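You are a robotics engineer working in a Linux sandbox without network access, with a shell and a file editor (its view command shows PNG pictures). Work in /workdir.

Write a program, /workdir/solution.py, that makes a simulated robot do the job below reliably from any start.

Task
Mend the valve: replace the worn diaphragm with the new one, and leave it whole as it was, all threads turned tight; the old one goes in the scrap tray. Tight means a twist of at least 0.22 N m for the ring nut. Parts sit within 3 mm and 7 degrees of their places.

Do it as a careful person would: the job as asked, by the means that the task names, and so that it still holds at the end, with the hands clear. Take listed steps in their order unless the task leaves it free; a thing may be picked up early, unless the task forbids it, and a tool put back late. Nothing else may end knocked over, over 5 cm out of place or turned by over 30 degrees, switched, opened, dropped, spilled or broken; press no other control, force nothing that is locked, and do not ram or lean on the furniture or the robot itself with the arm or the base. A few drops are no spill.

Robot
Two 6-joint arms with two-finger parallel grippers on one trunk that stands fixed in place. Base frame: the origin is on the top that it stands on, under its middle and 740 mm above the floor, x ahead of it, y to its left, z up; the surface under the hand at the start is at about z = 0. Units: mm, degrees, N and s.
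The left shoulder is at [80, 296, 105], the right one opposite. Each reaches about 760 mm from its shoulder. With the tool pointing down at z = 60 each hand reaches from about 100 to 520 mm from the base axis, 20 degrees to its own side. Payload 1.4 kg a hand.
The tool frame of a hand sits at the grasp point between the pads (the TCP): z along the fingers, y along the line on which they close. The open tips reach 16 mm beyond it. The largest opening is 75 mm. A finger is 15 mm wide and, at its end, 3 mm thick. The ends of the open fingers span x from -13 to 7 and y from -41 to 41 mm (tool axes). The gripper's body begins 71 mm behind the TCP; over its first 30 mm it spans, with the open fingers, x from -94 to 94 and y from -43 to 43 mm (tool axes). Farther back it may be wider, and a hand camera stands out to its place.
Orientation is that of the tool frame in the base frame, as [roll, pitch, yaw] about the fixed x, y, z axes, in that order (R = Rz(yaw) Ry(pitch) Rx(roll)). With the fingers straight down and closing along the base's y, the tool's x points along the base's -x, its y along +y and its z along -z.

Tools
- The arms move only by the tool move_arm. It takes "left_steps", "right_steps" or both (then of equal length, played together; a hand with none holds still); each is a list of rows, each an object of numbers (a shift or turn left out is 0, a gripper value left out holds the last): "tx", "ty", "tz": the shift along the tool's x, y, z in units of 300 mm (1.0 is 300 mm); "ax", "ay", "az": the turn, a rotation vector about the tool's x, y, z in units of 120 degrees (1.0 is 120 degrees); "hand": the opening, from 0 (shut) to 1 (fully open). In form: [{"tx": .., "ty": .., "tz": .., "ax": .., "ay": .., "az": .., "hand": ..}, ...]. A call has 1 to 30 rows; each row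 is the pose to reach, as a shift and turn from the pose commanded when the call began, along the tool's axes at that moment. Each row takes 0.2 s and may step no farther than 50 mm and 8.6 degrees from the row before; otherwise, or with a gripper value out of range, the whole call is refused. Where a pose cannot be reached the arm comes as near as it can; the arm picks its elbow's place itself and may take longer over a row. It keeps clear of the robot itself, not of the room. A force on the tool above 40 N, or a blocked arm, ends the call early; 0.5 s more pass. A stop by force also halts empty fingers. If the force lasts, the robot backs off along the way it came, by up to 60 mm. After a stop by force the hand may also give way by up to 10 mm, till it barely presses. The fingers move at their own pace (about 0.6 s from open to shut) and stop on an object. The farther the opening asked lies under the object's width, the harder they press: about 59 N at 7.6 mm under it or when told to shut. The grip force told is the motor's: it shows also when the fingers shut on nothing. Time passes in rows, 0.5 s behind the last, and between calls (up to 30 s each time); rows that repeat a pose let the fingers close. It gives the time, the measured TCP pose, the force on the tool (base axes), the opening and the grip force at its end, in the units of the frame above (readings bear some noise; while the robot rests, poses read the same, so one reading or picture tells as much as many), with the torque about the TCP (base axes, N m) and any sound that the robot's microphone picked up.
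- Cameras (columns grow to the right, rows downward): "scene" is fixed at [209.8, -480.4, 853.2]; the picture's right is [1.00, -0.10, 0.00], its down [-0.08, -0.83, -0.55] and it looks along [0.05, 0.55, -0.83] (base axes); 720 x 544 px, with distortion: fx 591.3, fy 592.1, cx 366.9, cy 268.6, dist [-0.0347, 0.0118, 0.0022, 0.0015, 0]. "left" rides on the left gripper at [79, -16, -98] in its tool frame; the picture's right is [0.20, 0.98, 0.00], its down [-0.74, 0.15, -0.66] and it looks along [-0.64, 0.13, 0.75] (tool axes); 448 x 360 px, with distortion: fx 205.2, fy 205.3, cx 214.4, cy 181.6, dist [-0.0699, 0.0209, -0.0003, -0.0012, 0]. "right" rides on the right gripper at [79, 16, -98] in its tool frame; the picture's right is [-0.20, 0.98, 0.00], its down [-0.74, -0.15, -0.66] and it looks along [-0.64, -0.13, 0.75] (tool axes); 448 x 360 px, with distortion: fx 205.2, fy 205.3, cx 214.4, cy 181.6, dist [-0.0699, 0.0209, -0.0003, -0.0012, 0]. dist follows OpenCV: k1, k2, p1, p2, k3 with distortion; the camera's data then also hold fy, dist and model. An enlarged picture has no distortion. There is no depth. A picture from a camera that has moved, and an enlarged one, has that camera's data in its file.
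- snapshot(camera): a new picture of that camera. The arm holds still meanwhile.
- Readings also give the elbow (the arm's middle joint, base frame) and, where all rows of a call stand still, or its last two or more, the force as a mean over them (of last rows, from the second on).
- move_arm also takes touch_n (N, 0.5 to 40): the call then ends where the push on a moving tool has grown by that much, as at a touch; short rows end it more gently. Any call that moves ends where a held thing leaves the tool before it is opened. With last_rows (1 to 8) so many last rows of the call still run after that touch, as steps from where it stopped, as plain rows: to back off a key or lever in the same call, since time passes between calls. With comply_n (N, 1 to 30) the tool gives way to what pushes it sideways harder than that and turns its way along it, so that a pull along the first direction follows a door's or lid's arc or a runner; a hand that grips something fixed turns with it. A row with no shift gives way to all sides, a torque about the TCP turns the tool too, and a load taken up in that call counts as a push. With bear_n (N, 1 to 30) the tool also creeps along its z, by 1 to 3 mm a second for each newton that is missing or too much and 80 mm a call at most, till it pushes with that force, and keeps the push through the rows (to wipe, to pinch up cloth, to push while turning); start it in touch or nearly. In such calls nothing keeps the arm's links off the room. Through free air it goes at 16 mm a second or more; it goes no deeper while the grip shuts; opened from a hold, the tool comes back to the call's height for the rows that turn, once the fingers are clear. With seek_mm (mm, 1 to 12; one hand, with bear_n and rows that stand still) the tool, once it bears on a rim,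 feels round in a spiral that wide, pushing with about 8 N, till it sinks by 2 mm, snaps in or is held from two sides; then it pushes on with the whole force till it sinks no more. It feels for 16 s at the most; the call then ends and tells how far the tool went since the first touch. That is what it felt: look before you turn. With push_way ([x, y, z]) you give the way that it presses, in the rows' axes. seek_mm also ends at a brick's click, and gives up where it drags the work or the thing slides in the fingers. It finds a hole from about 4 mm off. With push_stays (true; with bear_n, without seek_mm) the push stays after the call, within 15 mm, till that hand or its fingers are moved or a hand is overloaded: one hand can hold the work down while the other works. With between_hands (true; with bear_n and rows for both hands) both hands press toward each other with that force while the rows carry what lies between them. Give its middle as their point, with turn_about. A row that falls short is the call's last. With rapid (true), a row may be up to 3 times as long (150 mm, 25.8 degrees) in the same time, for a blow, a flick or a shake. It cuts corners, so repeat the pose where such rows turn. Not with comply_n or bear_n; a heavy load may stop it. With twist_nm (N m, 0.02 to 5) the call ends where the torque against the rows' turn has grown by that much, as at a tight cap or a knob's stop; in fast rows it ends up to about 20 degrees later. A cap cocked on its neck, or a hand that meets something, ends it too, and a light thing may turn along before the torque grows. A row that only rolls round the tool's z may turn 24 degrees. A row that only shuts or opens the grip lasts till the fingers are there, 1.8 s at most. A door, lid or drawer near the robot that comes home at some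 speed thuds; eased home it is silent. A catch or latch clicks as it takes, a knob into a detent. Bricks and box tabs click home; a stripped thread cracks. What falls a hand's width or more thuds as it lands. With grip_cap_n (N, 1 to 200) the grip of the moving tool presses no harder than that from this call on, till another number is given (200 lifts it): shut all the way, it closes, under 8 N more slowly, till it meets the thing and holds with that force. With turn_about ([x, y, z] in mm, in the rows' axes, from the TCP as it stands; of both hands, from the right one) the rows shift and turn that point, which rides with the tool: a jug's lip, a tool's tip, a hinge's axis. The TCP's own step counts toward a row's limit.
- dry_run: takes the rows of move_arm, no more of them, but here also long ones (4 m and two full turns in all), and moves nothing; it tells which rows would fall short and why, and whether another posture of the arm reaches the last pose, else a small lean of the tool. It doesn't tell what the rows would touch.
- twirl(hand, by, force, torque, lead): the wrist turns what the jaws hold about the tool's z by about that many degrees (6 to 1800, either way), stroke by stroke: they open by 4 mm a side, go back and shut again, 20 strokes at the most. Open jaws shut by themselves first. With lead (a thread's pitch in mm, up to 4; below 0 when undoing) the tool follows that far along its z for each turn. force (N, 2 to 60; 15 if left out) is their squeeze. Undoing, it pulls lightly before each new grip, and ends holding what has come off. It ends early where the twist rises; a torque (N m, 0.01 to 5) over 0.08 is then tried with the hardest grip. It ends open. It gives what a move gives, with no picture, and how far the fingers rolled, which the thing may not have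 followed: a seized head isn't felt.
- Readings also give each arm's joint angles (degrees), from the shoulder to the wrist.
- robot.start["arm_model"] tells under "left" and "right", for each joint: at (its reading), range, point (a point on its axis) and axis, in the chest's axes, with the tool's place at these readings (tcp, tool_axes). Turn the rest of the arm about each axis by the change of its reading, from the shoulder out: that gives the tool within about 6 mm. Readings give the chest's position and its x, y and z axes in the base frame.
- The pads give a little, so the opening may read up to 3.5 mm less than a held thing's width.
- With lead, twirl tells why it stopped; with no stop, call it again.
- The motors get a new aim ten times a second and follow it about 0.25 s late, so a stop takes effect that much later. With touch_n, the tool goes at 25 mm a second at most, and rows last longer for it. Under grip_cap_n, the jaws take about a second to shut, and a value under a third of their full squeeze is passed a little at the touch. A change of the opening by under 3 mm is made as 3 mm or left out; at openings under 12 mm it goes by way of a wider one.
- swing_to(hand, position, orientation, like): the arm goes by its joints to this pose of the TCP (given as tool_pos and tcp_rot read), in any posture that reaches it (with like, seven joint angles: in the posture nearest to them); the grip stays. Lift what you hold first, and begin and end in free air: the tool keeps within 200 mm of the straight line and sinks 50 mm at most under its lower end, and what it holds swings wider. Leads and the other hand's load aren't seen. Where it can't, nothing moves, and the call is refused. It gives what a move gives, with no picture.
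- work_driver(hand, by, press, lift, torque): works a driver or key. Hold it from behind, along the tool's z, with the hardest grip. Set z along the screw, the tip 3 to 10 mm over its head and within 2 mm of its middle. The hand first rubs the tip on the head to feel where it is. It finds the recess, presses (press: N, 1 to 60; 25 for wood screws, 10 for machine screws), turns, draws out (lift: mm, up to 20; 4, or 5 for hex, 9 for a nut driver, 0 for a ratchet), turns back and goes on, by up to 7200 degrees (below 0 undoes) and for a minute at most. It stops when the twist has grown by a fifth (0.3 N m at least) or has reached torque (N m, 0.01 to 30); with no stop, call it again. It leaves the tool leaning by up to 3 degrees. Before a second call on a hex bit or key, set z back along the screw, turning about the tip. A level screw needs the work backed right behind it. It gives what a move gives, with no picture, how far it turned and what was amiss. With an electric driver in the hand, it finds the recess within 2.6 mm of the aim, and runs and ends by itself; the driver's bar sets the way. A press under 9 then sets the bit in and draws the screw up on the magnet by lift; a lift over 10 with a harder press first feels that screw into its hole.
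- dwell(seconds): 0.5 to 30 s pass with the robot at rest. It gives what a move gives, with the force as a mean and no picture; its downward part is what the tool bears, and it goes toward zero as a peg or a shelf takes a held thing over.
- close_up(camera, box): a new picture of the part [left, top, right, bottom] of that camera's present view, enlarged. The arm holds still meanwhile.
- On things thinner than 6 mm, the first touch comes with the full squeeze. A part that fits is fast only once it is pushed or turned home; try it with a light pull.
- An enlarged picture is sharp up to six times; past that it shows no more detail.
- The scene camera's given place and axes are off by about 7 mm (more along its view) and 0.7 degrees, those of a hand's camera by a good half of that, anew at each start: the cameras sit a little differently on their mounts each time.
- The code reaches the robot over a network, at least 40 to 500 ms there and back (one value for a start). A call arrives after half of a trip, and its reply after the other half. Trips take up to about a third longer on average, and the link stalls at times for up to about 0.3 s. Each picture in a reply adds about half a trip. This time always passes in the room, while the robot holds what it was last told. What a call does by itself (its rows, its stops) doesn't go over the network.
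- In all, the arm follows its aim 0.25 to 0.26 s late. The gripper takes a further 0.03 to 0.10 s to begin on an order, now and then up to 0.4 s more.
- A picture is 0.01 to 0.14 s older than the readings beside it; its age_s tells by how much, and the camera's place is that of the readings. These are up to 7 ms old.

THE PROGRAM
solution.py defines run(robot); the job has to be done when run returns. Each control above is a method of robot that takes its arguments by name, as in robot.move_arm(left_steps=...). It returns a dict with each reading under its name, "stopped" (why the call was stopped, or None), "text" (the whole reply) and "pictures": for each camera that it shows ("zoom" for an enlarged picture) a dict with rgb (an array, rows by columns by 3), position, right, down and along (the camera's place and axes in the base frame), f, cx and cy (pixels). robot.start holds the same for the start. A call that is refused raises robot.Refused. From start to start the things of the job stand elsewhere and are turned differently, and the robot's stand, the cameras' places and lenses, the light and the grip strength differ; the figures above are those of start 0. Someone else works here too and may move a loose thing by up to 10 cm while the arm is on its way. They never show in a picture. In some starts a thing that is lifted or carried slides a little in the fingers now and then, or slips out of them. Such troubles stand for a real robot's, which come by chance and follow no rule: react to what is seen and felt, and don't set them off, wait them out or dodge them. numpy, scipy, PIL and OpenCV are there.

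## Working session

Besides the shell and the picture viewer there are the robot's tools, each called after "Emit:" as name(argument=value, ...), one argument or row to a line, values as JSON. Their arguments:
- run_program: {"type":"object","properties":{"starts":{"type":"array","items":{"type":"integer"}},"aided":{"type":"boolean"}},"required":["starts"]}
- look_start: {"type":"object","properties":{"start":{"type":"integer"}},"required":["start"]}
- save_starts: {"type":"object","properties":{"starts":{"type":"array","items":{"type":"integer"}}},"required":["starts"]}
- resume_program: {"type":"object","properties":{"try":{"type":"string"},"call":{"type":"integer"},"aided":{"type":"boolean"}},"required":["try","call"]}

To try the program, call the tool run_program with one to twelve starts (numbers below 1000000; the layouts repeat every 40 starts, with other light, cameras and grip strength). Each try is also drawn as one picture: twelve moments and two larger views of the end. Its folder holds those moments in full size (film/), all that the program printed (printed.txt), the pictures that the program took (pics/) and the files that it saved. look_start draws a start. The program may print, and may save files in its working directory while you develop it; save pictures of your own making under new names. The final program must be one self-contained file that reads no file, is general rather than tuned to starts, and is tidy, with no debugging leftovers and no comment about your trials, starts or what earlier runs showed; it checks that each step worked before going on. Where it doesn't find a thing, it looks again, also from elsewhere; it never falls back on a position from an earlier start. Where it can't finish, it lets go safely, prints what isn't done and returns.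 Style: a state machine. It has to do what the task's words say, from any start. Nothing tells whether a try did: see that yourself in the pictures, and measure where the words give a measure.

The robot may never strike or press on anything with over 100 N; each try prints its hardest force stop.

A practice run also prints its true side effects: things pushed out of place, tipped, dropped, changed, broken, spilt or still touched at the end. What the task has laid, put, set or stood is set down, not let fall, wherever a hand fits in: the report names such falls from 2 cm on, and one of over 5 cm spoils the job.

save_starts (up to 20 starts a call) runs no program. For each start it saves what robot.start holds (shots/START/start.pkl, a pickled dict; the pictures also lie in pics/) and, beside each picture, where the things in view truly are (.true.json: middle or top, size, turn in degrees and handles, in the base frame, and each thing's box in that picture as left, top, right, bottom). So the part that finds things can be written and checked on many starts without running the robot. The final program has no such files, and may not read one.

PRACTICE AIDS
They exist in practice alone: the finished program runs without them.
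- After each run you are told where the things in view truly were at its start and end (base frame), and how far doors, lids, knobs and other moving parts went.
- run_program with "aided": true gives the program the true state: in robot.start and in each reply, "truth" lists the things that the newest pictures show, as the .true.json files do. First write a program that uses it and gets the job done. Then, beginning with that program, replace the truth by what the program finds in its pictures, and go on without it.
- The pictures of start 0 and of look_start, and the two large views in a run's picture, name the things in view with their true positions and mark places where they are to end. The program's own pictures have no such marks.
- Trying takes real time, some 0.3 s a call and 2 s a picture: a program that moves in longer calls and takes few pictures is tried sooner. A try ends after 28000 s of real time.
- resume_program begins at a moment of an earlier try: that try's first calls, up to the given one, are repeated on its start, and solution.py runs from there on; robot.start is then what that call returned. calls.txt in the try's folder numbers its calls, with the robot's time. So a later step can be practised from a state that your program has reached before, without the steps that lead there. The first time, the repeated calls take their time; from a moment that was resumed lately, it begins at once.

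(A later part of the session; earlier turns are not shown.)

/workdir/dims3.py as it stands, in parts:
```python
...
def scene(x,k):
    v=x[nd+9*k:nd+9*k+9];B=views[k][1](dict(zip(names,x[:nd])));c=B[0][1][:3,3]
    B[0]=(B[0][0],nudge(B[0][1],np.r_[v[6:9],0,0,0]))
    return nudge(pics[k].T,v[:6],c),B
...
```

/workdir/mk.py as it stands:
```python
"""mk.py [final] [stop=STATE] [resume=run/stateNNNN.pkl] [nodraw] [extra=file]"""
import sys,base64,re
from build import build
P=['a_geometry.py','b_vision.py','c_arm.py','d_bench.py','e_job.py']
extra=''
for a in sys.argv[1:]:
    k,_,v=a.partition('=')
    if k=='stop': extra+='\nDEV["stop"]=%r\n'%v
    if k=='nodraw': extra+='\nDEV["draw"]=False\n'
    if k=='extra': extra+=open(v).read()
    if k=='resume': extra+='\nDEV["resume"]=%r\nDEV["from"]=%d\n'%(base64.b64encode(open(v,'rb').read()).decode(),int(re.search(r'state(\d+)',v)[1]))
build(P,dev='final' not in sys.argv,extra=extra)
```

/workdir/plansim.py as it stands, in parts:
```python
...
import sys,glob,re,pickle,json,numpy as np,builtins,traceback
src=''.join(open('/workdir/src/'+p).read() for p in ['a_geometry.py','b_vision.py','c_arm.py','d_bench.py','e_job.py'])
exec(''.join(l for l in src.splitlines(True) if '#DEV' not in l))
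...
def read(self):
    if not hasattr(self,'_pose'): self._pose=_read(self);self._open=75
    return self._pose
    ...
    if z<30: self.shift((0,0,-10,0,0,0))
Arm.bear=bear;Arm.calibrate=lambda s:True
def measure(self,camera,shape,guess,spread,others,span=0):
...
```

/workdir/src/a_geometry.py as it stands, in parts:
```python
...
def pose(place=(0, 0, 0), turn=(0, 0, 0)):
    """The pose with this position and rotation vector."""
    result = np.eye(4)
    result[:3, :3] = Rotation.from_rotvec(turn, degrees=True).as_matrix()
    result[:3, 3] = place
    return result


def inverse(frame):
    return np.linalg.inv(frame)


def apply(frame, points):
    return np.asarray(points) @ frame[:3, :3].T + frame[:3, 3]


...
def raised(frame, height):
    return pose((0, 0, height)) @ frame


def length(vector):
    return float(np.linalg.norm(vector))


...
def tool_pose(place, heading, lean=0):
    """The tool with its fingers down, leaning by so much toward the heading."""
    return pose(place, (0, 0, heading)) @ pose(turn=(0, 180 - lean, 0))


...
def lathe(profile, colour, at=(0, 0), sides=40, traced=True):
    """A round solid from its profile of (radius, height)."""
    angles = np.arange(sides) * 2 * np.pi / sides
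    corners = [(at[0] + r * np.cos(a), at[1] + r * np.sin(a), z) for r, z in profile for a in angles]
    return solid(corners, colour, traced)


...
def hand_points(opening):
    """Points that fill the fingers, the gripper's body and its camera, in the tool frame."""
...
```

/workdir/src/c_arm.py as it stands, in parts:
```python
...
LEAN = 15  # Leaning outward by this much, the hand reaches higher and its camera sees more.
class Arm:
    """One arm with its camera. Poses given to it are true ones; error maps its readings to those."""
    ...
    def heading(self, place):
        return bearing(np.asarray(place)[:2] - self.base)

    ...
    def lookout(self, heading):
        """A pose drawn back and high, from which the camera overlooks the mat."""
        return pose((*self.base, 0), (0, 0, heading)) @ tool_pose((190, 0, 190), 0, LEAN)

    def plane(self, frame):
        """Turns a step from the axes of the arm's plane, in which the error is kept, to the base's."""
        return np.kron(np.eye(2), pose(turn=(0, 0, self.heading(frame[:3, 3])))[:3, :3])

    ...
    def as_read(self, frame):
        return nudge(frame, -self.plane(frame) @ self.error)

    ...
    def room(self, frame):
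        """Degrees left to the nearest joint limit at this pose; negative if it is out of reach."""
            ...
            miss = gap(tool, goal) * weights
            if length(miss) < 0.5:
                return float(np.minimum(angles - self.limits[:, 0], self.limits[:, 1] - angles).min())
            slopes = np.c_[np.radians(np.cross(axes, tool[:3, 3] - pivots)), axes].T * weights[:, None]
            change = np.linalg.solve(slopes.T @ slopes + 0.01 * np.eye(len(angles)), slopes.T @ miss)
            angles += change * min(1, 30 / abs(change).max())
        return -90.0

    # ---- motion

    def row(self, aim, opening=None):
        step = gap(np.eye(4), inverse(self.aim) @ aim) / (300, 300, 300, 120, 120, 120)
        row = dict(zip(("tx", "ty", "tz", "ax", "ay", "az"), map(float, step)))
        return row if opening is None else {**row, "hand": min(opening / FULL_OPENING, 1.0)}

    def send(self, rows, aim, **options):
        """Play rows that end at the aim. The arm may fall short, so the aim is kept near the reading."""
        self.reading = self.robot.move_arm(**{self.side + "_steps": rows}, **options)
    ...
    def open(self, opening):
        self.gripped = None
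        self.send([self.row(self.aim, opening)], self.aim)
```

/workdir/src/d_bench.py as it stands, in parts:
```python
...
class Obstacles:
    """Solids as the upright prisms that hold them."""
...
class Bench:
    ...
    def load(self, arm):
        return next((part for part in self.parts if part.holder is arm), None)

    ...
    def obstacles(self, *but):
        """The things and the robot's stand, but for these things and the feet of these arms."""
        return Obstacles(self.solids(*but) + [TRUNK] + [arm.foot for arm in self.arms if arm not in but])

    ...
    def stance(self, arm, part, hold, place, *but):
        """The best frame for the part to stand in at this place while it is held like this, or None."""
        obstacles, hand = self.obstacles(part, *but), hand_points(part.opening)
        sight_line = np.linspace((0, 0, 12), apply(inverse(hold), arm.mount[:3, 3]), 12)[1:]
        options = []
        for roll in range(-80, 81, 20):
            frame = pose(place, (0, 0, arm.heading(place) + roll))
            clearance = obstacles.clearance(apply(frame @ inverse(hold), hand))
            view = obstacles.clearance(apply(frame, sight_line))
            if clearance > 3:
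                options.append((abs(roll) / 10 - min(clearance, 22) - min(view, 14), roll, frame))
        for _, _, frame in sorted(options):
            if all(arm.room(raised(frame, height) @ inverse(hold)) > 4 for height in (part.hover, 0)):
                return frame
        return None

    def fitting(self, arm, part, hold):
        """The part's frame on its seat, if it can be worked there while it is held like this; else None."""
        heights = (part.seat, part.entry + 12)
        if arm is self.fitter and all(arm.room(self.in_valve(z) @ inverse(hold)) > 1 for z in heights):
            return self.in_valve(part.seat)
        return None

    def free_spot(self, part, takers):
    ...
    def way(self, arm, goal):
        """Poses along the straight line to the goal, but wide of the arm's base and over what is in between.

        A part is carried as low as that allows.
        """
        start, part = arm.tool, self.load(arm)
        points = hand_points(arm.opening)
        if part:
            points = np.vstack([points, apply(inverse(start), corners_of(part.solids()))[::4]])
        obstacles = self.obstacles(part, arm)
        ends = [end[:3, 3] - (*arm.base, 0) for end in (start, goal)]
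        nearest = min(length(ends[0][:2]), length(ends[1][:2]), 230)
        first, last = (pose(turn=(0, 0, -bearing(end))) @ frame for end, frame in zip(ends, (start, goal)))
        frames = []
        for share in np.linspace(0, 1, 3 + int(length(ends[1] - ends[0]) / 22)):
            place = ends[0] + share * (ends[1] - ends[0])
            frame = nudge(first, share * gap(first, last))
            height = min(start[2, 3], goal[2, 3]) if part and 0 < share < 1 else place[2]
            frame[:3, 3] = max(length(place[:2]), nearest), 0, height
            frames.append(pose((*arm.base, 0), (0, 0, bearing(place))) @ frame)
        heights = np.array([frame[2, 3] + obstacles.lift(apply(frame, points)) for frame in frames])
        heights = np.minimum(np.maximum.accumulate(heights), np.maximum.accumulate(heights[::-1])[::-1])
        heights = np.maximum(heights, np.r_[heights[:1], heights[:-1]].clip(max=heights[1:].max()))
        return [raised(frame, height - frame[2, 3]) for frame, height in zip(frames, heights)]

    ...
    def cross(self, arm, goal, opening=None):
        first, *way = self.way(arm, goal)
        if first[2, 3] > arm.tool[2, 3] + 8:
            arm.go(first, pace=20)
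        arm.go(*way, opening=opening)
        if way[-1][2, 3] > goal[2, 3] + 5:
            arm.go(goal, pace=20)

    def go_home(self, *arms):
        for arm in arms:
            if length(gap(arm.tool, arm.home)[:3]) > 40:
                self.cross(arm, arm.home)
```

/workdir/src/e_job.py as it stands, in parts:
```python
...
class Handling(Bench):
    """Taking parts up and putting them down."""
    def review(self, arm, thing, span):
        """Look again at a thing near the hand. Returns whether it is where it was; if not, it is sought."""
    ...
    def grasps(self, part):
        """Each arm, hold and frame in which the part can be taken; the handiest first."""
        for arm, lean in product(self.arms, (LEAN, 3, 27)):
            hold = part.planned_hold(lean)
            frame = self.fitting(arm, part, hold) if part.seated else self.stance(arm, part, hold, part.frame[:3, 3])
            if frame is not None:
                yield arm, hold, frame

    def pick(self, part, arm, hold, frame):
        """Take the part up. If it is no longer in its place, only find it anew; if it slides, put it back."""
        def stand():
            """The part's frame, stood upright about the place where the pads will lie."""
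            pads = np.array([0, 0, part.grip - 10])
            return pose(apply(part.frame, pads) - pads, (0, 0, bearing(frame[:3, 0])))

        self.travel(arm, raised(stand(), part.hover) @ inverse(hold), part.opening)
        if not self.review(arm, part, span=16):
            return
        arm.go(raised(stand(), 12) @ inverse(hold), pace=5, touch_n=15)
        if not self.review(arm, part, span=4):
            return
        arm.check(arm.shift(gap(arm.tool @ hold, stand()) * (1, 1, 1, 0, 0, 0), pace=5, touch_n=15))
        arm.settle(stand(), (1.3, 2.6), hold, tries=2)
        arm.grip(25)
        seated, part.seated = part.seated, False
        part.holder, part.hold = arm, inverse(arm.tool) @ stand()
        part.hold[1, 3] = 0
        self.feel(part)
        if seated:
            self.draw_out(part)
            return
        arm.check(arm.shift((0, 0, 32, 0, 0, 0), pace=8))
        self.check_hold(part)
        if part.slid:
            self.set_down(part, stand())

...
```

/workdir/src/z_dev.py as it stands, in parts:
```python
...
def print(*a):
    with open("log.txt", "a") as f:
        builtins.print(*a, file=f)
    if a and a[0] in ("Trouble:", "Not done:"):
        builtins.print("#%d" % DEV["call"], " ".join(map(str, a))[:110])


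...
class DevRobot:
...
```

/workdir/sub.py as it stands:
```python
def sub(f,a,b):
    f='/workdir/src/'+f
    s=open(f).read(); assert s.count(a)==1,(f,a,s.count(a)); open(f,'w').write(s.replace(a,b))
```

```bash
cd /workdir && cut -c1-700 runs/029_start21/log.txt; grep "^3 " runs/029_start21/dry.txt | cut -c1-330 | head -30
```

```text
        TRUTH new diaphragm ([147.0, -239.0, 13.0], 0) 122.0
        TRUTH air cylinder ([210.0, -100.0, 107.0], 0) -90.0
        TRUTH ring nut ([210.0, -100.0, 72.0], 0) -90.0
        TRUTH scrap tray ([270.0, -430.0, 16.0], 0) -90.0
        TRUTH leaflet ([499.0, -102.0, 133.0], 0) -107.0
#1 [4] l go<cross<go_home n15 : at [170.6 456.2 186.1] lag [-1.5 -0.5  3.9 -0.1 -0.4 -0.5] F [1.5, -0.7, -0.3] M [0.02, 0.01, 0.08] w 74.9 g 0.1  
#2 [6] r go<cross<go_home n11 : at [ 169.3 -455.3  186.5] lag [-0.2 -0.2  3.5 -0.5 -0.6  0.1] F [1.7, 0.4, -2.2] M [-0.04, -0.05, 0.0] w 74.9 g 0.1  
#3 [11] r go<cross n20 : at [ 216.7 -191.1  188.1] lag [-1.   0.2  1.9  0.1 -0.3  0.2] F [0.2, -1.0, -1.6] M [0.04, 0.0, 0.08] w 30.6 g 0.0  
{'stopped': None, 'text': 'every row is in reach', 'every row is in reach': '', 'truth': [{'name': 'new diaphragm', 'centre': [147.0, -239.0, 13.0], 'size': [34.0, 34.0, 26.0], 'yaw': 122.0, 'tilt': 0, 'foot_top_z': [0.0, 26.0]}, {'name': 'air cylinder', 'centre': [210.0, -100.0, 107.0], 'size': [44.0, 44.0, 74.0], 'yaw': -90.0, 'tilt': 0, 'foot_top_z': [70.0, 144.0]}, {'name': 'ring nut', 'centre': [210.0, -100.0, 72.0], 'size': [54.0, 54.0, 18.0], 'yaw': -90.0, 'tilt': 0, 'foot_top_z': [63.0, 81.0]}, {'name': 'scrap tray', 'top': [270.0, -430.0, 4.0], 'size': [112.0, 92.0], 'yaw': -90.0}, {'name': 'scrap tray', 'centre': [270.0, -430.0, 16.0], 'size': [120.0, 100.0, 32.0], 'yaw': -90.0, 't
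-10 0 ['140:-11:ok', '120:-31:short', '106:-41:short', '95:-41:short', '85:-44:short', '75:-44:short', '65:-47:short']
-10 45 ['140:-2:ok', '120:-18:short', '106:-28:short', '95:-36:short', '85:-43:short', '75:-48:short', '65:-56:short']
-10 70 ['140:16:ok', '120:-3:ok', '106:-16:ok', '95:-26:short', '85:-35:short', '75:-44:short', '65:-53:short']
-10 90 ['140:24:ok', '120:4:ok', '106:-9:short', '95:-20:short', '85:-30:short', '75:-40:short', '65:-50:short']
-10 -90 ['140:24:ok', '120:4:ok', '106:-9:short', '95:-20:short', '85:-30:short', '75:-40:short', '65:-50:short']
-10 110 ['140:15:ok', '120:-2:short', '106:-16:short', '95:-26:short', '85:-35:short', '75:-45:short', '65:-54:short']
{'stopped': None, 'text': "right hand would fall short: row 2, 3 (row 2: the arm would meet the robot's body; short by 30.0 mm and 0.0 degrees; no clear posture reaches the last pose from here; it does with the tool turned by [-30.0, 5.0, -1.0] degrees about the base axes)", 'right hand would fall short': "row 2, 3 (row 2: the arm would meet the robot's body; short by 30.0 mm and 0.0 degrees; no clear posture reaches the last pose from here; it does with the tool turned by [-30.0, 5.0, -1.0] degrees about the base axes)", 'truth': [{'name': 'new diaphragm', 'centre': [147.0, -239.0, 13.0], 'size': [34.0, 34.0, 26.0], 'yaw': 122.0, 'tilt': 0, 'foot_top_z': [0.0, 26.0]}, {'name': 'air cylinder
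{'stopped': None, 'text': "right hand would fall short: row 2, 3 (row 2: the arm would meet the robot's body; short by 59.0 mm and 0.0 degrees; no clear posture reaches the last pose from here)", 'right hand would fall short': "row 2, 3 (row 2: the arm would meet the robot's body; short by 59.0 mm and 0.0 degrees; no clear posture reaches the last pose from here)", 'truth': [{'name': 'new diaphragm', 'centre': [147.0, -239.0, 13.0], 'size': [34.0, 34.0, 26.0], 'yaw': 122.0, 'tilt': 0, 'foot_top_z': [0.0, 26.0]}, {'name': 'air cylinder', 'centre': [210.0, -100.0, 107.0], 'size': [44.0, 44.0, 74.0], 'yaw': -90.0, 'tilt': 0, 'foot_top_z': [70.0, 144.0]}, {'name': 'ring nut', 'centre': [210.0, -
3 0 ['140:-31:short', '120:-50:short', '106:-62:short', '95:-62:short', '85:-61:short', '75:-61:short', '65:-60:short']
3 45 ['140:-4:ok', '120:-18:short', '106:-31:short', '95:-42:short', '85:-52:short', '75:-61:short', '65:-67:short']
3 70 ['140:15:ok', '120:-3:ok', '106:-16:short', '95:-26:short', '85:-35:short', '75:-44:short', '65:-52:short']
3 90 ['140:24:ok', '120:4:ok', '106:-9:short', '95:-20:short', '85:-30:short', '75:-40:short', '65:-50:short']
3 -90 ['140:24:ok', '120:4:ok', '106:-9:short', '95:-20:short', '85:-30:short', '75:-40:short', '65:-50:short']
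3 110 ['140:15:ok', '120:-2:ok', '106:-16:short', '95:-26:short', '85:-35:short', '75:-45:short', '65:-54:short']
15 0 ['140:-51:short', '120:-68:short', '106:-63:short', '95:-68:short', '85:-66:short', '75:-64:short', '65:-67:short']
15 45 ['140:-12:ok', '120:-29:short', '106:-40:short', '95:-48:short', '85:-55:short', '75:-61:short', '65:-69:short']
15 70 ['140:15:ok', '120:-3:ok', '106:-16:short', '95:-26:short', '85:-35:short', '75:-45:short', '65:-53:short']
15 90 ['140:24:ok', '120:4:ok', '106:-9:short', '95:-20:short', '85:-30:short', '75:-40:short', '65:-50:short']
15 -90 ['140:23:ok', '120:4:ok', '106:-9:short', '95:-20:short', '85:-30:short', '75:-40:short', '65:-50:short']
15 110 ['140:15:ok', '120:-3:ok', '106:-16:short', '95:-26:short', '85:-35:short', '75:-45:short', '65:-54:short']
3 0 140 right hand would fall short: row 2, 3 (row 2: the arm would meet the robot's body; short by 7.0 mm and 0.0 degrees; no clear posture reaches the last pose from here; it does with the tool turned by [-15.0, 3.0, -1.0] degrees about the base axes)
3 0 120 right hand would fall short: row 2, 3 (row 2: the arm would meet the robot's body; short by 20.0 mm and 0.0 degrees; no clear posture reaches the last pose from here; it does with the tool turned by [-30.0, 5.0, -1.0] degrees about the base axes)
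3 0 106 right hand would fall short: row 2, 3 (row 2: the arm would meet the robot's body; short by 30.0 mm and 0.0 degrees; no clear posture reaches the last pose from here; it does with the tool turned by [-30.0, 5.0, -1.0] degrees about the base axes)
3 0 95 right hand would fall short: row 2, 3 (row 2: the arm would meet the robot's body; short by 38.0 mm and 0.0 degrees; no clear posture reaches the last pose from here; it does with the tool turned by [-30.0, 5.0, -1.0] degrees about the base axes)
3 0 85 right hand would fall short: row 2, 3 (row 2: the arm would meet the robot's body; short by 44.0 mm and 0.0 degrees; no clear posture reaches the last pose from here; it does with the tool turned by [-30.0, 5.0, -1.0] degrees about the base axes)
3 0 75 right hand would fall short: row 2, 3 (row 2: the arm would meet the robot's body; short by 52.0 mm and 0.0 degrees; no clear posture reaches the last pose from here)
3 0 65 right hand would fall short: row 2, 3 (row 2: the arm would meet the robot's body; short by 59.0 mm and 0.0 degrees; no clear posture reaches the last pose from here)
3 45 140 every row is in reach
3 45 120 right hand would fall short: row 3 (row 3: the arm would meet the robot's body; short by 5.0 mm and 0.0 degrees; no clear posture reaches the last pose from here; it does with the tool turned by [-9.0, 12.0, 1.0] degrees about the base axes)
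3 45 106 right hand would fall short: row 3 (row 3: the arm would meet the robot's body; short by 38.0 mm and 0.0 degrees; no clear posture reaches the last pose from here; it does with the tool turned by [-9.0, 12.0, 1.0] degrees about the base axes)
3 45 95 right hand would fall short: row 2, 3 (row 2: the arm would meet the robot's body; short by 8.0 mm and 0.0 degrees; no clear posture reaches the last pose from here; it does with the tool turned by [-9.0, 12.0, 1.0] degrees about the base axes)
3 45 85 right hand would fall short: row 2, 3 (row 2: the arm would meet the robot's body; short by 15.0 mm and 0.0 degrees; no clear posture reaches the last pose from here; it does with the tool turned by [-17.0, 25.0, 1.0] degrees about the base axes)
3 45 75 right hand would fall short: row 2, 3 (row 2: the arm would meet the robot's body; short by 24.0 mm and 0.0 degrees; no clear posture reaches the last pose from here)
3 45 65 right hand would fall short: row 2, 3 (row 2: the arm would meet the robot's body; short by 33.0 mm and 0.0 degrees; no clear posture reaches the last pose from here)
3 70 140 every row is in reach
3 70 120 every row is in reach
3 70 106 right hand would fall short: row 3 (row 3: the arm would meet the robot's body; short by 36.0 mm and 0.0 degrees; no clear posture reaches the last pose from here; it does with the tool turned by [-14.0, -4.0, 0.0] degrees about the base axes)
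3 70 95 right hand would fall short: row 2, 3 (row 2: the arm would meet the robot's body; short by 10.0 mm and 0.0 degrees; no clear posture reaches the last pose from here; it does with the tool turned by [-13.0, 7.0, 1.0] degrees about the base axes)
3 70 85 right hand would fall short: row 2, 3 (row 2: the arm would meet the robot's body; short by 20.0 mm and 0.0 degrees; no clear posture reaches the last pose from here; it does with the tool turned by [-8.0, 29.0, 2.0] degrees about the base axes)
3 70 75 right hand would fall short: row 2, 3 (row 2: the arm would meet the robot's body; short by 28.0 mm and 0.0 degrees; no clear posture reaches the last pose from here)
3 70 65 right hand would fall short: row 2, 3 (row 2: the arm would meet the robot's body; short by 37.0 mm and 0.0 degrees; no clear posture reaches the last pose from here)
3 90 140 every row is in reach
3 90 120 every row is in reach
3 90 106 right hand would fall short: row 3 (row 3: the arm would meet the robot's body; short by 31.0 mm and 0.0 degrees; no clear posture reaches the last pose from here; it does with the tool turned by [-9.0, 12.0, 1.0] degrees about the base axes)
3 90 95 right hand would fall short: row 2, 3 (row 2: the arm would meet the robot's body; short by 8.0 mm and 0.0 degrees; no clear posture reaches the last pose from here; it does with the tool turned by [-17.0, 25.0, 2.0] degrees about the base axes)
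3 90 85 right hand would fall short: row 2, 3 (row 2: the arm would meet the robot's body; short by 17.0 mm and 0.0 degrees; no clear posture reaches the last pose from here; it does with the tool turned by [5.0, 30.0, 1.0] degrees about the base axes)
3 90 75 right hand would fall short: row 2, 3 (row 2: the arm would meet the robot's body; short by 27.0 mm and 0.0 degrees; no clear posture reaches the last pose from here)
3 90 65 right hand would fall short: row 2, 3 (row 2: the arm would meet the robot's body; short by 36.0 mm and 0.0 degrees; no clear posture reaches the last pose from here)
3 -90 140 every row is in reach
3 -90 120 every row is in reach
```

```bash
cd /workdir && cat > exp6.py <<'EOF'

def run(robot):
    robot = DevRobot(robot)
    b = Handling(robot); arm = b.arms[1]
    b.go_home(*b.arms)
    b.cross(arm, arm.lookout(35), 30)
    data = []
    for head in (35, -20):
      for lean in (-40, -30, -20, -10, 3, 15):
        for roll in (0, 30, 45, 60, 75, 90, -45, -60, -75):
            out = []
            for z in (27, 66):
                lo, hi = 60, 188
                for _ in range(5):
                    r = (lo + hi) / 2
                    base = pose((*arm.base, 0), (0, 0, head))
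                    fs = [base @ tool_pose((rr, 0, zz), roll, lean) for rr, zz in ((200, 70), (200, z), (r, z))]
                    t = robot.dry_run(right_steps=[arm.row(f, 30) for f in fs])["text"]
                    if "every row" in t: hi = r
                    else: lo, why = r, t
                data.append((head, lean, roll, z, hi, why))
                out.append((hi, "body" if "robot's body" in why else why[40:70]))
            print(head, lean, roll, out)
    pickle.dump(data, open("dry.pkl", "wb"))
EOF
python3 mk.py extra=exp6.py; (OMP_NUM_THREADS=1 python3 plansim.py 0:1 > /tmp/ps0.txt 2>&1 &)
```

```text
(no output)
```

Emit:
run_program(
  starts=[21],
)

```text
start 21: the program ran to its end; ended at 76 s after 1083 calls; force stops 0; side effects: none; picture: runs/030_start21/film.png
truly, at the start (base frame, mm): new diaphragm middle [147.0, -239.0, 13.0], turned 122.0 degrees; air cylinder middle [210.0, -100.0, 107.0], turned -90.0 degrees; ring nut middle [210.0, -100.0, 72.0], turned -90.0 degrees; scrap tray top [270.0, -430.0, 4.0], turned -90.0 degrees; scrap tray middle [270.0, -430.0, 16.0], turned -90.0 degrees; leaflet middle [499.0, -102.0, 133.0], turned -107.0 degrees
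truly, at the end (base frame, mm): new diaphragm middle [147.0, -239.0, 13.0], turned 122.0 degrees; air cylinder middle [210.0, -100.0, 107.0], turned -90.0 degrees; ring nut middle [210.0, -100.0, 72.0], turned -90.0 degrees; scrap tray middle [270.0, -430.0, 16.0], turned -90.0 degrees; leaflet middle [499.0, -102.0, 133.0], turned -107.0 degrees
```

```bash
cd /workdir && grep "^35\|^-20" runs/030_start21/log.txt | cut -c1-120 | awk 'NR<=54 || NR%3==0'; sleep 60; cut -c1-420 /tmp/ps0.txt | grep -v "\[\]  {}"; grep -c "" /tmp/ps0.txt
```

```text
35 -40 0 [(188, '1: joint 4 at its end (1 is at'), (188, ' (row 1: joint 4 at its end (1')]
35 -40 30 [(188, '1: joint 4 at its end (1 is at'), (188, '1: joint 4 at its end (1 is at')]
35 -40 45 [(96.0, 'body'), (88.0, 'body')]
35 -40 60 [(96.0, 'body'), (84.0, 'body')]
35 -40 75 [(108.0, 'body'), (96.0, 'body')]
35 -40 90 [(124.0, 'body'), (116.0, 'body')]
35 -40 -45 [(64.0, 'body'), (72.0, 'body')]
35 -40 -60 [(64.0, 'body'), (80.0, 'body')]
35 -40 -75 [(72.0, 'body'), (88.0, 'body')]
35 -30 0 [(100.0, 'body'), (88.0, 'body')]
35 -30 30 [(104.0, 'body'), (92.0, 'body')]
35 -30 45 [(108.0, 'body'), (92.0, 'body')]
35 -30 60 [(104.0, 'body'), (80.0, 'body')]
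35 -30 75 [(108.0, 'body'), (92.0, 'body')]
35 -30 90 [(124.0, 'body'), (96.0, 'body')]
35 -30 -45 [(64.0, 'body'), (76.0, 'body')]
35 -30 -60 [(68.0, 'body'), (84.0, 'body')]
35 -30 -75 [(84.0, 'body'), (92.0, 'body')]
35 -20 0 [(120.0, 'body'), (100.0, 'body')]
35 -20 30 [(124.0, 'body'), (100.0, 'body')]
35 -20 45 [(120.0, 'body'), (92.0, 'body')]
35 -20 60 [(100.0, 'body'), (88.0, 'body')]
35 -20 75 [(104.0, 'body'), (96.0, 'body')]
35 -20 90 [(120.0, 'body'), (96.0, 'body')]
35 -20 -45 [(68.0, 'body'), (80.0, 'body')]
35 -20 -60 [(84.0, 'body'), (88.0, 'body')]
35 -20 -75 [(96.0, 'body'), (96.0, 'body')]
35 -10 0 [(140.0, 'body'), (116.0, 'body')]
35 -10 30 [(140.0, 'body'), (116.0, 'body')]
35 -10 45 [(124.0, 'body'), (100.0, 'body')]
35 -10 60 [(96.0, 'body'), (96.0, 'body')]
35 -10 75 [(104.0, 'body'), (100.0, 'body')]
35 -10 90 [(120.0, 'body'), (100.0, 'body')]
35 -10 -45 [(84.0, 'body'), (88.0, 'body')]
35 -10 -60 [(96.0, 'body'), (96.0, 'body')]
35 -10 -75 [(104.0, 'body'), (100.0, 'body')]
35 3 0 [(164.0, 'body'), (148.0, 'body')]
35 3 30 [(156.0, 'body'), (140.0, 'body')]
35 3 45 [(124.0, 'body'), (108.0, 'body')]
35 3 60 [(108.0, 'body'), (104.0, 'body')]
35 3 75 [(108.0, 'body'), (104.0, 'body')]
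35 3 90 [(112.0, 'body'), (104.0, 'body')]
35 3 -45 [(100.0, 'body'), (96.0, 'body')]
35 3 -60 [(108.0, 'body'), (104.0, 'body')]
35 3 -75 [(112.0, 'body'), (108.0, 'body')]
35 15 0 [(188, 'body'), (176.0, 'body')]
35 15 30 [(172.0, 'body'), (156.0, 'body')]
35 15 45 [(128.0, 'body'), (108.0, 'body')]
35 15 60 [(112.0, 'body'), (112.0, 'body')]
35 15 75 [(108.0, 'body'), (108.0, 'body')]
35 15 90 [(112.0, 'body'), (104.0, 'body')]
35 15 -45 [(112.0, 'body'), (108.0, 'body')]
35 15 -60 [(116.0, 'body'), (108.0, 'body')]
35 15 -75 [(116.0, 'body'), (108.0, 'body')]
-20 -40 45 [(96.0, 'body'), (88.0, 'body')]
-20 -40 90 [(88.0, 'body'), (96.0, 'body')]
-20 -40 -75 [(92.0, 'body'), (88.0, 'body')]
-20 -30 45 [(108.0, 'body'), (92.0, 'body')]
-20 -30 90 [(96.0, 'body'), (100.0, 'body')]
-20 -30 -75 [(88.0, 'body'), (92.0, 'body')]
-20 -20 45 [(120.0, 'body'), (92.0, 'body')]
-20 -20 90 [(100.0, 'body'), (100.0, 'body')]
-20 -20 -75 [(96.0, 'body'), (96.0, 'body')]
-20 -10 45 [(124.0, 'body'), (100.0, 'body')]
-20 -10 90 [(104.0, 'body'), (100.0, 'body')]
-20 -10 -75 [(104.0, 'body'), (100.0, 'body')]
-20 3 45 [(124.0, 'body'), (108.0, 'body')]
-20 3 90 [(108.0, 'body'), (104.0, 'body')]
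-20 3 -75 [(112.0, 'body'), (108.0, 'body')]
-20 15 45 [(128.0, 'body'), (108.0, 'body')]
-20 15 90 [(108.0, 'body'), (104.0, 'body')]
-20 15 -75 [(116.0, 'body'), (108.0, 'body')]
12 skipped
21 0 picks 3 None ['Trouble: the new diaphragm cannot be reached'] ['Not done: new diaphragm fitted; piston fitted; spring in place; air cylinder fitted; ring nut tight; hands clear'] {}
25 0 picks 6 None []  {('SCRAP_DIAPHRAGM', 'left', 'unreachable'): (array([ 244., -178.,   81.]), 165, 0)}
33 skipped
34 skipped
35 skipped
40
```

```bash
cd /workdir && cat > /tmp/q.py <<'EOF'
import pickle,numpy as np,itertools
src=open('/workdir/src/a_geometry.py').read();exec(src)
np.set_printoptions(suppress=True,precision=0,linewidth=200)
D=[d for d in pickle.load(open('/workdir/runs/030_start21/dry.pkl','rb')) if "robot's body" in d[5] and d[4]<188 and d[1]>-35]
def pts(cam):
    boxes=[((-94, 45), (-45, 45), (-101, -71)), ((-45, 45), (-45, 45), (-150, -120)),cam]
    for side, (back, thickness, depths) in product((-1, 1), ((-13, 4, (3, 16)), (-30, 8, (-13, 0)), (-60, 20, (-45, -25)), (-94, 24, (-71, -58)))):
        boxes.append(((back, 7), (side * 15, side * (15 + thickness)), depths))
    return np.array([p for box in boxes for p in product(*(np.linspace(a, b, 2 + int(abs(b - a) / 18)) for a, b in box))])
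rs=np.arange(60,200,4)
res=[]
for cam in [((62,96),(-33,33),(-115,-81)),((62,96),(-4,36),(-115,-81)),((62,104),(-4,36),(-115,-81)),((60,110),(0,36),(-125,-85))]:
    P=pts(cam)
    Q=[apply(tool_pose((0,0,d[3]),d[2],d[1]),P) for d in D]
    for R,T in itertools.product((50,55,60,65,72),(100,120,140,165,200)):
        e=[]
        for d,q in zip(D,Q):
            q=q[q[:,2]<T+3];s=(R+3)**2-q[:,1]**2
            need=max((np.sqrt(s[s>0])-q[s>0,0]).max(initial=60),60)
            e.append(need-d[4])
        e=np.array(e);res.append((e.std(),e.mean(),e.min(),np.percentile(e,5),e.max(),R,T,cam))
for r in sorted(res)[:10]+[r for r in res if r[5:7]==(72,165)]: print(np.array(r[:5]),r[5:])
EOF
python3 /tmp/q.py; python3 - <<'EOF'
import json,glob,numpy as np
out=[]
for n in range(40):
    T=json.load(open(sorted(glob.glob(f'/workdir/shots/{n}/pics/*scene.true.json'))[0]))['things']
    T={t['name']:np.array(t['centre'][:2]) for t in T if 'centre' in t}
    r=lambda k: int(min(np.linalg.norm(T[k]-(60,s)) for s in (300,-300))) if k in T else -1
    out.append((r('new diaphragm'),r('scrap tray'),r('air cylinder'),n))
print(sorted(out))
EOF
```

```text
[ 11.   3. -26. -15.  26.] (50, 165, ((62, 96), (-4, 36), (-115, -81)))
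[ 11.   9. -21.  -9.  31.] (55, 165, ((62, 96), (-4, 36), (-115, -81)))
[ 11.   6. -26. -11.  28.] (50, 200, ((62, 96), (-4, 36), (-115, -81)))
[ 11.  14. -16.  -4.  37.] (60, 165, ((62, 96), (-4, 36), (-115, -81)))
[ 11.   5. -26. -15.  30.] (50, 165, ((62, 104), (-4, 36), (-115, -81)))
[ 12.  11. -21.  -6.  34.] (55, 200, ((62, 96), (-4, 36), (-115, -81)))
[ 12.  19. -11.   1.  43.] (65, 165, ((62, 96), (-4, 36), (-115, -81)))
[ 12.  10. -21.  -9.  35.] (55, 165, ((62, 104), (-4, 36), (-115, -81)))
[ 12.  16. -16.  -0.  39.] (60, 200, ((62, 96), (-4, 36), (-115, -81)))
[ 12.   5. -26. -15.  26.] (50, 165, ((60, 110), (0, 36), (-125, -85)))
[14. 27. -4.  8. 72.] (72, 165, ((62, 96), (-33, 33), (-115, -81)))
[12. 26. -4.  8. 50.] (72, 165, ((62, 96), (-4, 36), (-115, -81)))
[12. 28. -4.  8. 53.] (72, 165, ((62, 104), (-4, 36), (-115, -81)))
[12. 28. -4.  7. 49.] (72, 165, ((60, 110), (0, 36), (-125, -85)))
[(106, 246, 250, 21), (157, 287, 223, 15), (173, 353, 269, 7), (194, 272, 291, 26), (200, 197, 269, 13), (204, 343, 320, 22), (208, 217, 212, 35), (226, 246, 250, 9), (238, 358, 291, 5), (239, 249, 223, 3), (241, 336, 320, 10), (255, 317, 320, 36), (260, 165, 223, 18), (261, 226, 390, 8), (265, 336, 291, 19), (266, 287, 269, 24), (266, 322, 320, 37), (267, 275, 269, 29), (267, 353, 269, 12), (271, 317, 320, 0), (274, 288, 269, 31), (277, 353, 269, 39), (286, 347, 223, 17), (287, 290, 282, 28), (287, 392, 320, 14), (290, 274, 320, 1), (291, 240, 180, 6), (307, 353, 269, 30), (309, 358, 291, 27), (338, 325, 320, 11), (349, 353, 269, 34), (351, 232, 269, 23), (351, 302, 291, 32), (352, 270, 320, 16), (365, 358, 291, 2), (367, 353, 269, 20), (373, 317, 320, 33), (380, 248, 291, 38), (384, 353, 269, 4), (442, 222, 320, 25)]
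```

```bash
cd /workdir && cat > /tmp/e2.py <<'EOF'
from sub import sub
sub('d_bench.py','''        obstacles, hand = self.obstacles(part, *but), hand_points(part.opening)
        sight_line = np.linspace((0, 0, 12), apply(inverse(hold), arm.mount[:3, 3]), 12)[1:]
        options = []
        for roll in range(-80, 81, 20):
            frame = pose(place, (0, 0, arm.heading(place) + roll))
            clearance = obstacles.clearance(apply(frame @ inverse(hold), hand))
            view = obstacles.clearance(apply(frame, sight_line))
            if clearance > 3:
                options.append((abs(roll) / 10 - min(clearance, 22) - min(view, 14), roll, frame))
        for _, _, frame in sorted(options):
            if all(arm.room(raised(frame, height) @ inverse(hold)) > 4 for height in (part.hover, 0)):
                return frame
        return None
''','''        obstacles, hand = self.obstacles(part, *but), hand_points(part.opening)
        sight_line = np.linspace((0, 0, 12), apply(inverse(hold), arm.mount[:3, 3]), 12)[1:]

        def cost(roll):
            frame = pose(place, (0, 0, arm.heading(place) + roll))
            clearance = obstacles.clearance(apply(frame @ inverse(hold), hand))
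            return abs(roll) / 10 - min(clearance, 22) - min(obstacles.clearance(apply(frame, sight_line)), 14)

        frames = (pose(place, (0, 0, arm.heading(place) + roll)) for roll in sorted(range(-80, 81, 20), key=cost))
        return next((frame for frame in frames if self.has_room(arm, part, hold, frame, *but)), None)

    def has_room(self, arm, part, hold, frame, *but):
        """Whether the hand can come down on the part in this frame. Close to the arm's foot, the robot is asked."""
        high, low = (raised(frame, height) @ inverse(hold) for height in (part.hover + 15, 0))
        hand = apply(low, hand_points(part.opening))
        if self.obstacles(part, arm, *but).clearance(hand) < 3 or min(arm.room(high), arm.room(low)) < 4:
            return False
        closer = pose(arm.plane(low)[:3, :3] @ (-7, 0, 0))
        return (Obstacles([arm.foot]).clearance(hand) > 3
                or arm.can_go(*self.way(arm, high)[1::2], closer @ high, closer @ low))
''')
sub('d_bench.py','''        nearest = min(length(ends[0][:2]), length(ends[1][:2]), 230)
''','''        radii, distance = [length(end[:2]) for end in ends], length(ends[1] - ends[0])
''')
sub('d_bench.py','''3 + int(length(ends[1] - ends[0]) / 22)):''','''3 + int(distance / 22)):''')
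sub('d_bench.py','''            frame[:3, 3] = max(length(place[:2]), nearest), 0, height
''','''            nearest = min(230, max(radii), radii[0] + share * distance, radii[1] + (1 - share) * distance)
            frame[:3, 3] = max(length(place[:2]), nearest), 0, height
''')
sub('c_arm.py','''    # ---- motion
''','''    def can_go(self, *frames):
        """Whether the robot finds a way through these poses that keeps the arm clear of itself."""
        rows = [self.row(self.as_read(frame)) for frame in frames]
        return "fall short" not in self.robot.dry_run(**{self.side + "_steps": rows})["text"]

    # ---- motion
''')
sub('e_job.py','product(self.arms, (LEAN, 3, 27))','product(self.arms, (LEAN, 3, 27, -12, -25))')
sub('e_job.py','''        if not self.review(arm, part, span=16):
            return
''','''        if not (self.review(arm, part, span=16) and (part.seated or self.has_room(arm, part, hold, stand()))):
            return
''')
sub('e_job.py','''If it is no longer in its place, only find it anew;''','''If it is not where it was thought, only find it anew;''')
s=open('plansim.py').read()
s=s.replace("Arm.bear=bear;","""def can_go(self,*fs):
    f=fs[-1];P=apply(f,hand_points(30));return Obstacles([lathe([(50,0),(50,165)],'dark',self.base,16)]).clearance(P)>-8
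Arm.can_go=can_go
Arm.bear=bear;""")
open('plansim.py','w').write(s)
EOF
PYTHONPATH=. python3 /tmp/e2.py && time OMP_NUM_THREADS=1 python3 plansim.py 0:1 21 25 15 7 2>&1 | cut -c1-500; python3 mk.py; (OMP_NUM_THREADS=1 nice python3 plansim.py 0:9 > /tmp/ps1.txt 2>&1 &)
```

```text
21 0 picks 6 None []  {}
25 0 picks 6 None []  {}
15 0 picks 6 None []  {}
7 0 picks 6 None []  {}
real	0m17.969s
user	0m17.800s
sys	0m0.146s
```

Emit:
run_program(
  starts=[181,221,176,212,233,234,235,215,207,225,226,213],
  aided=true,
)

```text
start 181: the program ran to its end; ended at 453 s after 353 calls; force stops 0; side effects: none; picture: runs/031_start181/film.png
truly, at the start (base frame, mm): new diaphragm middle [147.0, -239.0, 13.0], turned 122.0 degrees; air cylinder middle [210.0, -100.0, 107.0], turned -90.0 degrees; ring nut middle [210.0, -100.0, 72.0], turned -90.0 degrees; scrap tray top [270.0, -430.0, 4.0], turned -90.0 degrees; scrap tray middle [270.0, -430.0, 16.0], turned -90.0 degrees; leaflet middle [499.0, -102.0, 133.0], turned -107.0 degrees
truly, at the end (base frame, mm): air cylinder middle [211.0, -100.0, 107.0], turned -91.0 degrees; ring nut middle [210.0, -100.0, 72.0], turned -63.0 degrees; worn diaphragm middle [271.0, -432.0, 17.0], turned -175.0 degrees; scrap tray top [270.0, -430.0, 4.0], turned -90.0 degrees; scrap tray middle [270.0, -430.0, 16.0], turned -90.0 degrees

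start 221: the program ran to its end; ended at 490 s after 449 calls; force stops 0; side effects: none; picture: runs/031_start221/film.png
truly, at the start (base frame, mm): new diaphragm middle [147.0, -239.0, 13.0], turned 122.0 degrees; air cylinder middle [210.0, -100.0, 107.0], turned -90.0 degrees; ring nut middle [210.0, -100.0, 72.0], turned -90.0 degrees; scrap tray top [270.0, -430.0, 4.0], turned -90.0 degrees; scrap tray middle [270.0, -430.0, 16.0], turned -90.0 degrees; leaflet middle [499.0, -102.0, 133.0], turned -107.0 degrees
truly, at the end (base frame, mm): air cylinder middle [211.0, -100.0, 107.0], turned -91.0 degrees; ring nut middle [210.0, -100.0, 72.0], turned -59.0 degrees; worn diaphragm middle [272.0, -432.0, 17.0], turned -175.0 degrees; scrap tray top [270.0, -430.0, 4.0], turned -90.0 degrees; scrap tray middle [270.0, -430.0, 16.0], turned -90.0 degrees
#263 Trouble: the new diaphragm cannot be reached

start 176: the program ran to its end; ended at 544 s after 327 calls; force stops 0; side effects: none; picture: runs/031_start176/film.png
truly, at the start (base frame, mm): new diaphragm middle [362.0, -119.0, 13.0], turned 140.0 degrees; air cylinder middle [310.0, 100.0, 107.0], turned -90.0 degrees; ring nut middle [310.0, 100.0, 72.0], turned -90.0 degrees; scrap tray top [240.0, -98.0, 4.0], turned -37.0 degrees; leaflet middle [612.0, 174.0, 133.0], turned -105.0 degrees; scrap tray middle [240.0, -98.0, 16.0], turned -37.0 degrees
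truly, at the end (base frame, mm): air cylinder middle [310.0, 100.0, 107.0], turned -92.0 degrees; ring nut middle [310.0, 100.0, 72.0], turned -11.0 degrees; worn diaphragm middle [242.0, -101.0, 17.0], turned -117.0 degrees; scrap tray top [240.0, -98.0, 4.0], turned -37.0 degrees; scrap tray middle [240.0, -98.0, 16.0], turned -37.0 degrees

start 212: the program ran to its end; ended at 532 s after 320 calls; force stops 0; side effects: none; picture: runs/031_start212/film.png
truly, at the start (base frame, mm): new diaphragm middle [187.0, 65.0, 13.0], turned -123.0 degrees; air cylinder middle [310.0, 200.0, 107.0], turned -90.0 degrees; ring nut middle [310.0, 200.0, 72.0], turned -90.0 degrees; scrap tray top [370.0, -130.0, 4.0], turned -90.0 degrees; leaflet middle [588.0, 258.0, 133.0], turned -92.0 degrees; scrap tray middle [370.0, -130.0, 16.0], turned -90.0 degrees
truly, at the end (base frame, mm): new diaphragm middle [310.0, 199.0, 75.0], turned -63.0 degrees; air cylinder middle [310.0, 200.0, 107.0], turned -89.0 degrees; ring nut middle [310.0, 200.0, 72.0], turned -12.0 degrees; worn diaphragm middle [373.0, -134.0, 17.0], turned -125.0 degrees; scrap tray middle [370.0, -130.0, 16.0], turned -90.0 degrees

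start 233: the program ran to its end; ended at 504 s after 321 calls; force stops 0; side effects: none; picture: runs/031_start233/film.png
truly, at the start (base frame, mm): new diaphragm middle [395.0, 135.0, 13.0], turned -111.0 degrees; air cylinder middle [310.0, 100.0, 107.0], turned -90.0 degrees; ring nut middle [310.0, 100.0, 72.0], turned -90.0 degrees; scrap tray top [370.0, -230.0, 4.0], turned -90.0 degrees; scrap tray middle [370.0, -230.0, 16.0], turned -90.0 degrees; leaflet middle [583.0, 60.0, 133.0], turned -102.0 degrees
truly, at the end (base frame, mm): air cylinder middle [310.0, 99.0, 107.0], turned -91.0 degrees; ring nut middle [310.0, 100.0, 72.0], turned -63.0 degrees; worn diaphragm middle [375.0, -230.0, 17.0], turned 158.0 degrees; scrap tray top [370.0, -230.0, 4.0], turned -90.0 degrees; scrap tray middle [370.0, -230.0, 16.0], turned -90.0 degrees

start 234: the program ran to its end; ended at 487 s after 307 calls; force stops 0; side effects: none; picture: runs/031_start234/film.png
truly, at the start (base frame, mm): new diaphragm middle [291.0, 38.0, 13.0], turned 53.0 degrees; air cylinder middle [310.0, 200.0, 107.0], turned -90.0 degrees; ring nut middle [310.0, 200.0, 72.0], turned -90.0 degrees; scrap tray top [370.0, -130.0, 4.0], turned -90.0 degrees; scrap tray middle [370.0, -130.0, 16.0], turned -90.0 degrees; leaflet middle [632.0, 111.0, 133.0], turned -93.0 degrees
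truly, at the end (base frame, mm): air cylinder middle [311.0, 200.0, 107.0], turned -90.0 degrees; ring nut middle [310.0, 200.0, 72.0], turned -68.0 degrees; worn diaphragm middle [373.0, -133.0, 17.0], turned -124.0 degrees; scrap tray top [370.0, -130.0, 4.0], turned -90.0 degrees; scrap tray middle [370.0, -130.0, 16.0], turned -90.0 degrees

start 235: the program ran to its end; ended at 451 s after 294 calls; force stops 0; side effects: none; picture: runs/031_start235/film.png
truly, at the start (base frame, mm): new diaphragm middle [107.0, -97.0, 13.0], turned -74.0 degrees; air cylinder middle [210.0, -150.0, 107.0], turned -90.0 degrees; ring nut middle [210.0, -150.0, 72.0], turned -90.0 degrees; scrap tray top [274.0, -338.0, 4.0], turned -164.0 degrees; scrap tray middle [274.0, -338.0, 16.0], turned -164.0 degrees; leaflet middle [516.0, -103.0, 133.0], turned -83.0 degrees
truly, at the end (base frame, mm): air cylinder middle [211.0, -150.0, 107.0], turned -88.0 degrees; ring nut middle [210.0, -150.0, 72.0], turned -82.0 degrees; worn diaphragm middle [274.0, -340.0, 17.0], turned -143.0 degrees; scrap tray top [274.0, -338.0, 4.0], turned -164.0 degrees; scrap tray middle [274.0, -338.0, 16.0], turned -164.0 degrees

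start 215: the program ran to its end; ended at 457 s after 329 calls; force stops 0; side effects: none; picture: runs/031_start215/film.png
truly, at the start (base frame, mm): new diaphragm middle [214.0, -334.0, 13.0], turned 165.0 degrees; air cylinder middle [260.0, -200.0, 107.0], turned -90.0 degrees; ring nut middle [260.0, -200.0, 72.0], turned -90.0 degrees; scrap tray top [347.0, -311.0, 4.0], turned 116.0 degrees; scrap tray middle [347.0, -311.0, 16.0], turned 116.0 degrees; leaflet middle [537.0, -104.0, 133.0], turned -90.0 degrees
truly, at the end (base frame, mm): air cylinder middle [260.0, -201.0, 107.0], turned -91.0 degrees; ring nut middle [260.0, -200.0, 72.0], turned -59.0 degrees; worn diaphragm middle [351.0, -312.0, 17.0], turned -120.0 degrees; scrap tray middle [347.0, -311.0, 16.0], turned 116.0 degrees

start 207: the program ran to its end; ended at 457 s after 312 calls; force stops 0; side effects: none; picture: runs/031_start207/film.png
truly, at the start (base frame, mm): new diaphragm middle [97.0, 130.0, 13.0], turned 10.0 degrees; air cylinder middle [310.0, 200.0, 107.0], turned -90.0 degrees; ring nut middle [310.0, 200.0, 72.0], turned -90.0 degrees; scrap tray top [370.0, -130.0, 4.0], turned -90.0 degrees; scrap tray middle [370.0, -130.0, 16.0], turned -90.0 degrees; leaflet middle [610.0, 89.0, 133.0], turned -95.0 degrees
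truly, at the end (base frame, mm): air cylinder middle [310.0, 200.0, 107.0], turned -88.0 degrees; ring nut middle [310.0, 200.0, 72.0], turned -13.0 degrees; worn diaphragm middle [371.0, -134.0, 17.0], turned -123.0 degrees; scrap tray top [370.0, -130.0, 4.0], turned -90.0 degrees; scrap tray middle [370.0, -130.0, 16.0], turned -90.0 degrees

start 225: the program ran to its end; ended at 514 s after 321 calls; force stops 0; side effects: none; picture: runs/031_start225/film.png
truly, at the start (base frame, mm): new diaphragm middle [413.0, -33.0, 13.0], turned 11.0 degrees; air cylinder middle [310.0, 100.0, 107.0], turned -90.0 degrees; ring nut middle [310.0, 100.0, 72.0], turned -90.0 degrees; scrap tray top [246.0, -177.0, 4.0], turned 49.0 degrees; scrap tray middle [246.0, -177.0, 16.0], turned 49.0 degrees; leaflet middle [643.0, 40.0, 133.0], turned -85.0 degrees
truly, at the end (base frame, mm): air cylinder middle [309.0, 100.0, 107.0], turned -87.0 degrees; ring nut middle [310.0, 100.0, 72.0], turned -58.0 degrees; worn diaphragm middle [248.0, -181.0, 17.0], turned -118.0 degrees; scrap tray top [246.0, -177.0, 4.0], turned 49.0 degrees; scrap tray middle [246.0, -177.0, 16.0], turned 49.0 degrees
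#160 Trouble: the left arm was stopped: fell short

start 226: the program ran to its end; ended at 482 s after 317 calls; force stops 0; side effects: none; picture: runs/031_start226/film.png
truly, at the start (base frame, mm): new diaphragm middle [219.0, -188.0, 13.0], turned 29.0 degrees; air cylinder middle [310.0, -150.0, 107.0], turned -90.0 degrees; ring nut middle [310.0, -150.0, 72.0], turned -90.0 degrees; scrap tray top [329.0, -343.0, 4.0], turned 158.0 degrees; scrap tray middle [329.0, -343.0, 16.0], turned 158.0 degrees; leaflet middle [540.0, -222.0, 133.0], turned -96.0 degrees
truly, at the end (base frame, mm): air cylinder middle [311.0, -151.0, 107.0], turned -87.0 degrees; ring nut middle [310.0, -150.0, 72.0], turned -60.0 degrees; worn diaphragm middle [331.0, -343.0, 17.0], turned -129.0 degrees; scrap tray top [329.0, -343.0, 4.0], turned 158.0 degrees; scrap tray middle [329.0, -343.0, 16.0], turned 158.0 degrees

start 213: the program ran to its end; ended at 519 s after 303 calls; force stops 0; side effects: none; picture: runs/031_start213/film.png
truly, at the start (base frame, mm): new diaphragm middle [190.0, -147.0, 13.0], turned 153.0 degrees; air cylinder middle [310.0, -200.0, 107.0], turned -90.0 degrees; ring nut middle [310.0, -200.0, 72.0], turned -90.0 degrees; scrap tray top [255.0, -334.0, 4.0], turned 151.0 degrees; leaflet middle [543.0, -218.0, 133.0], turned -70.0 degrees; scrap tray middle [255.0, -334.0, 16.0], turned 151.0 degrees
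truly, at the end (base frame, mm): air cylinder middle [310.0, -200.0, 107.0], turned -74.0 degrees; ring nut middle [310.0, -200.0, 72.0], turned -67.0 degrees; worn diaphragm middle [256.0, -335.0, 17.0], turned -162.0 degrees; scrap tray top [255.0, -334.0, 4.0], turned 151.0 degrees; scrap tray middle [255.0, -334.0, 16.0], turned 151.0 degrees; leaflet middle [543.0, -218.0, 133.0], turned -70.0 degrees
```

```bash
cd /workdir; python3 scan.py 031; python3 seatstat.py 031; cut -c1-420 /tmp/ps1.txt | grep -v "\[\]  {}\|skipped"; tail -1 /tmp/ps1.txt | cut -c1-50; pgrep -f plansim
```

```text
031_start176 | Done: hands clear | #138 stands [-0.23 -1.97  4.21 -0.57  0.
031_start181 | Done: hands clear | 
031_start207 | Done: hands clear | 
031_start212 | Done: hands clear | 
031_start213 | Done: hands clear | #136 hold 0.87 [0.02, -0.09, -3.59, 0.15, 0.23]
031_start215 | Done: hands clear | 
031_start221 | Done: hands clear | #218 the new diaphragm cannot be reached
031_start225 | Done: hands clear | #160 the left arm was stopped: fell short
031_start226 | Done: hands clear | 
031_start233 | Done: hands clear | #168 hold 1.0 [-0.41, -0.04, -2.23, -0.12, 0.19]
031_start234 | Done: hands clear | #140 stands [ 2.15 -0.61  4.54 -0.05  0.
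031_start235 | Done: hands clear | 
FIT_DIAPHRAGM 12 est miss [-0.11  0.07 -0.52] [0.3  0.47 0.21] true-est [-0.16  0.14  0.52] [0.35 0.33 0.21] caught 0
[]
FIT_PISTON 12 est miss [-0.84  0.03  0.01] [0.44 0.82 0.22] true-est [ 0.63  0.16 -0.01] [0.39 0.33 0.22] caught 0
[]
FIT_CYLINDER 12 est miss [-0.65 -0.21 -0.38] [0.49 0.47 0.32] true-est [ 0.32 -0.05  0.3 ] [0.47 0.22 0.2 ] caught 0
[]
39 0 picks 6 None []  {}
8206
```

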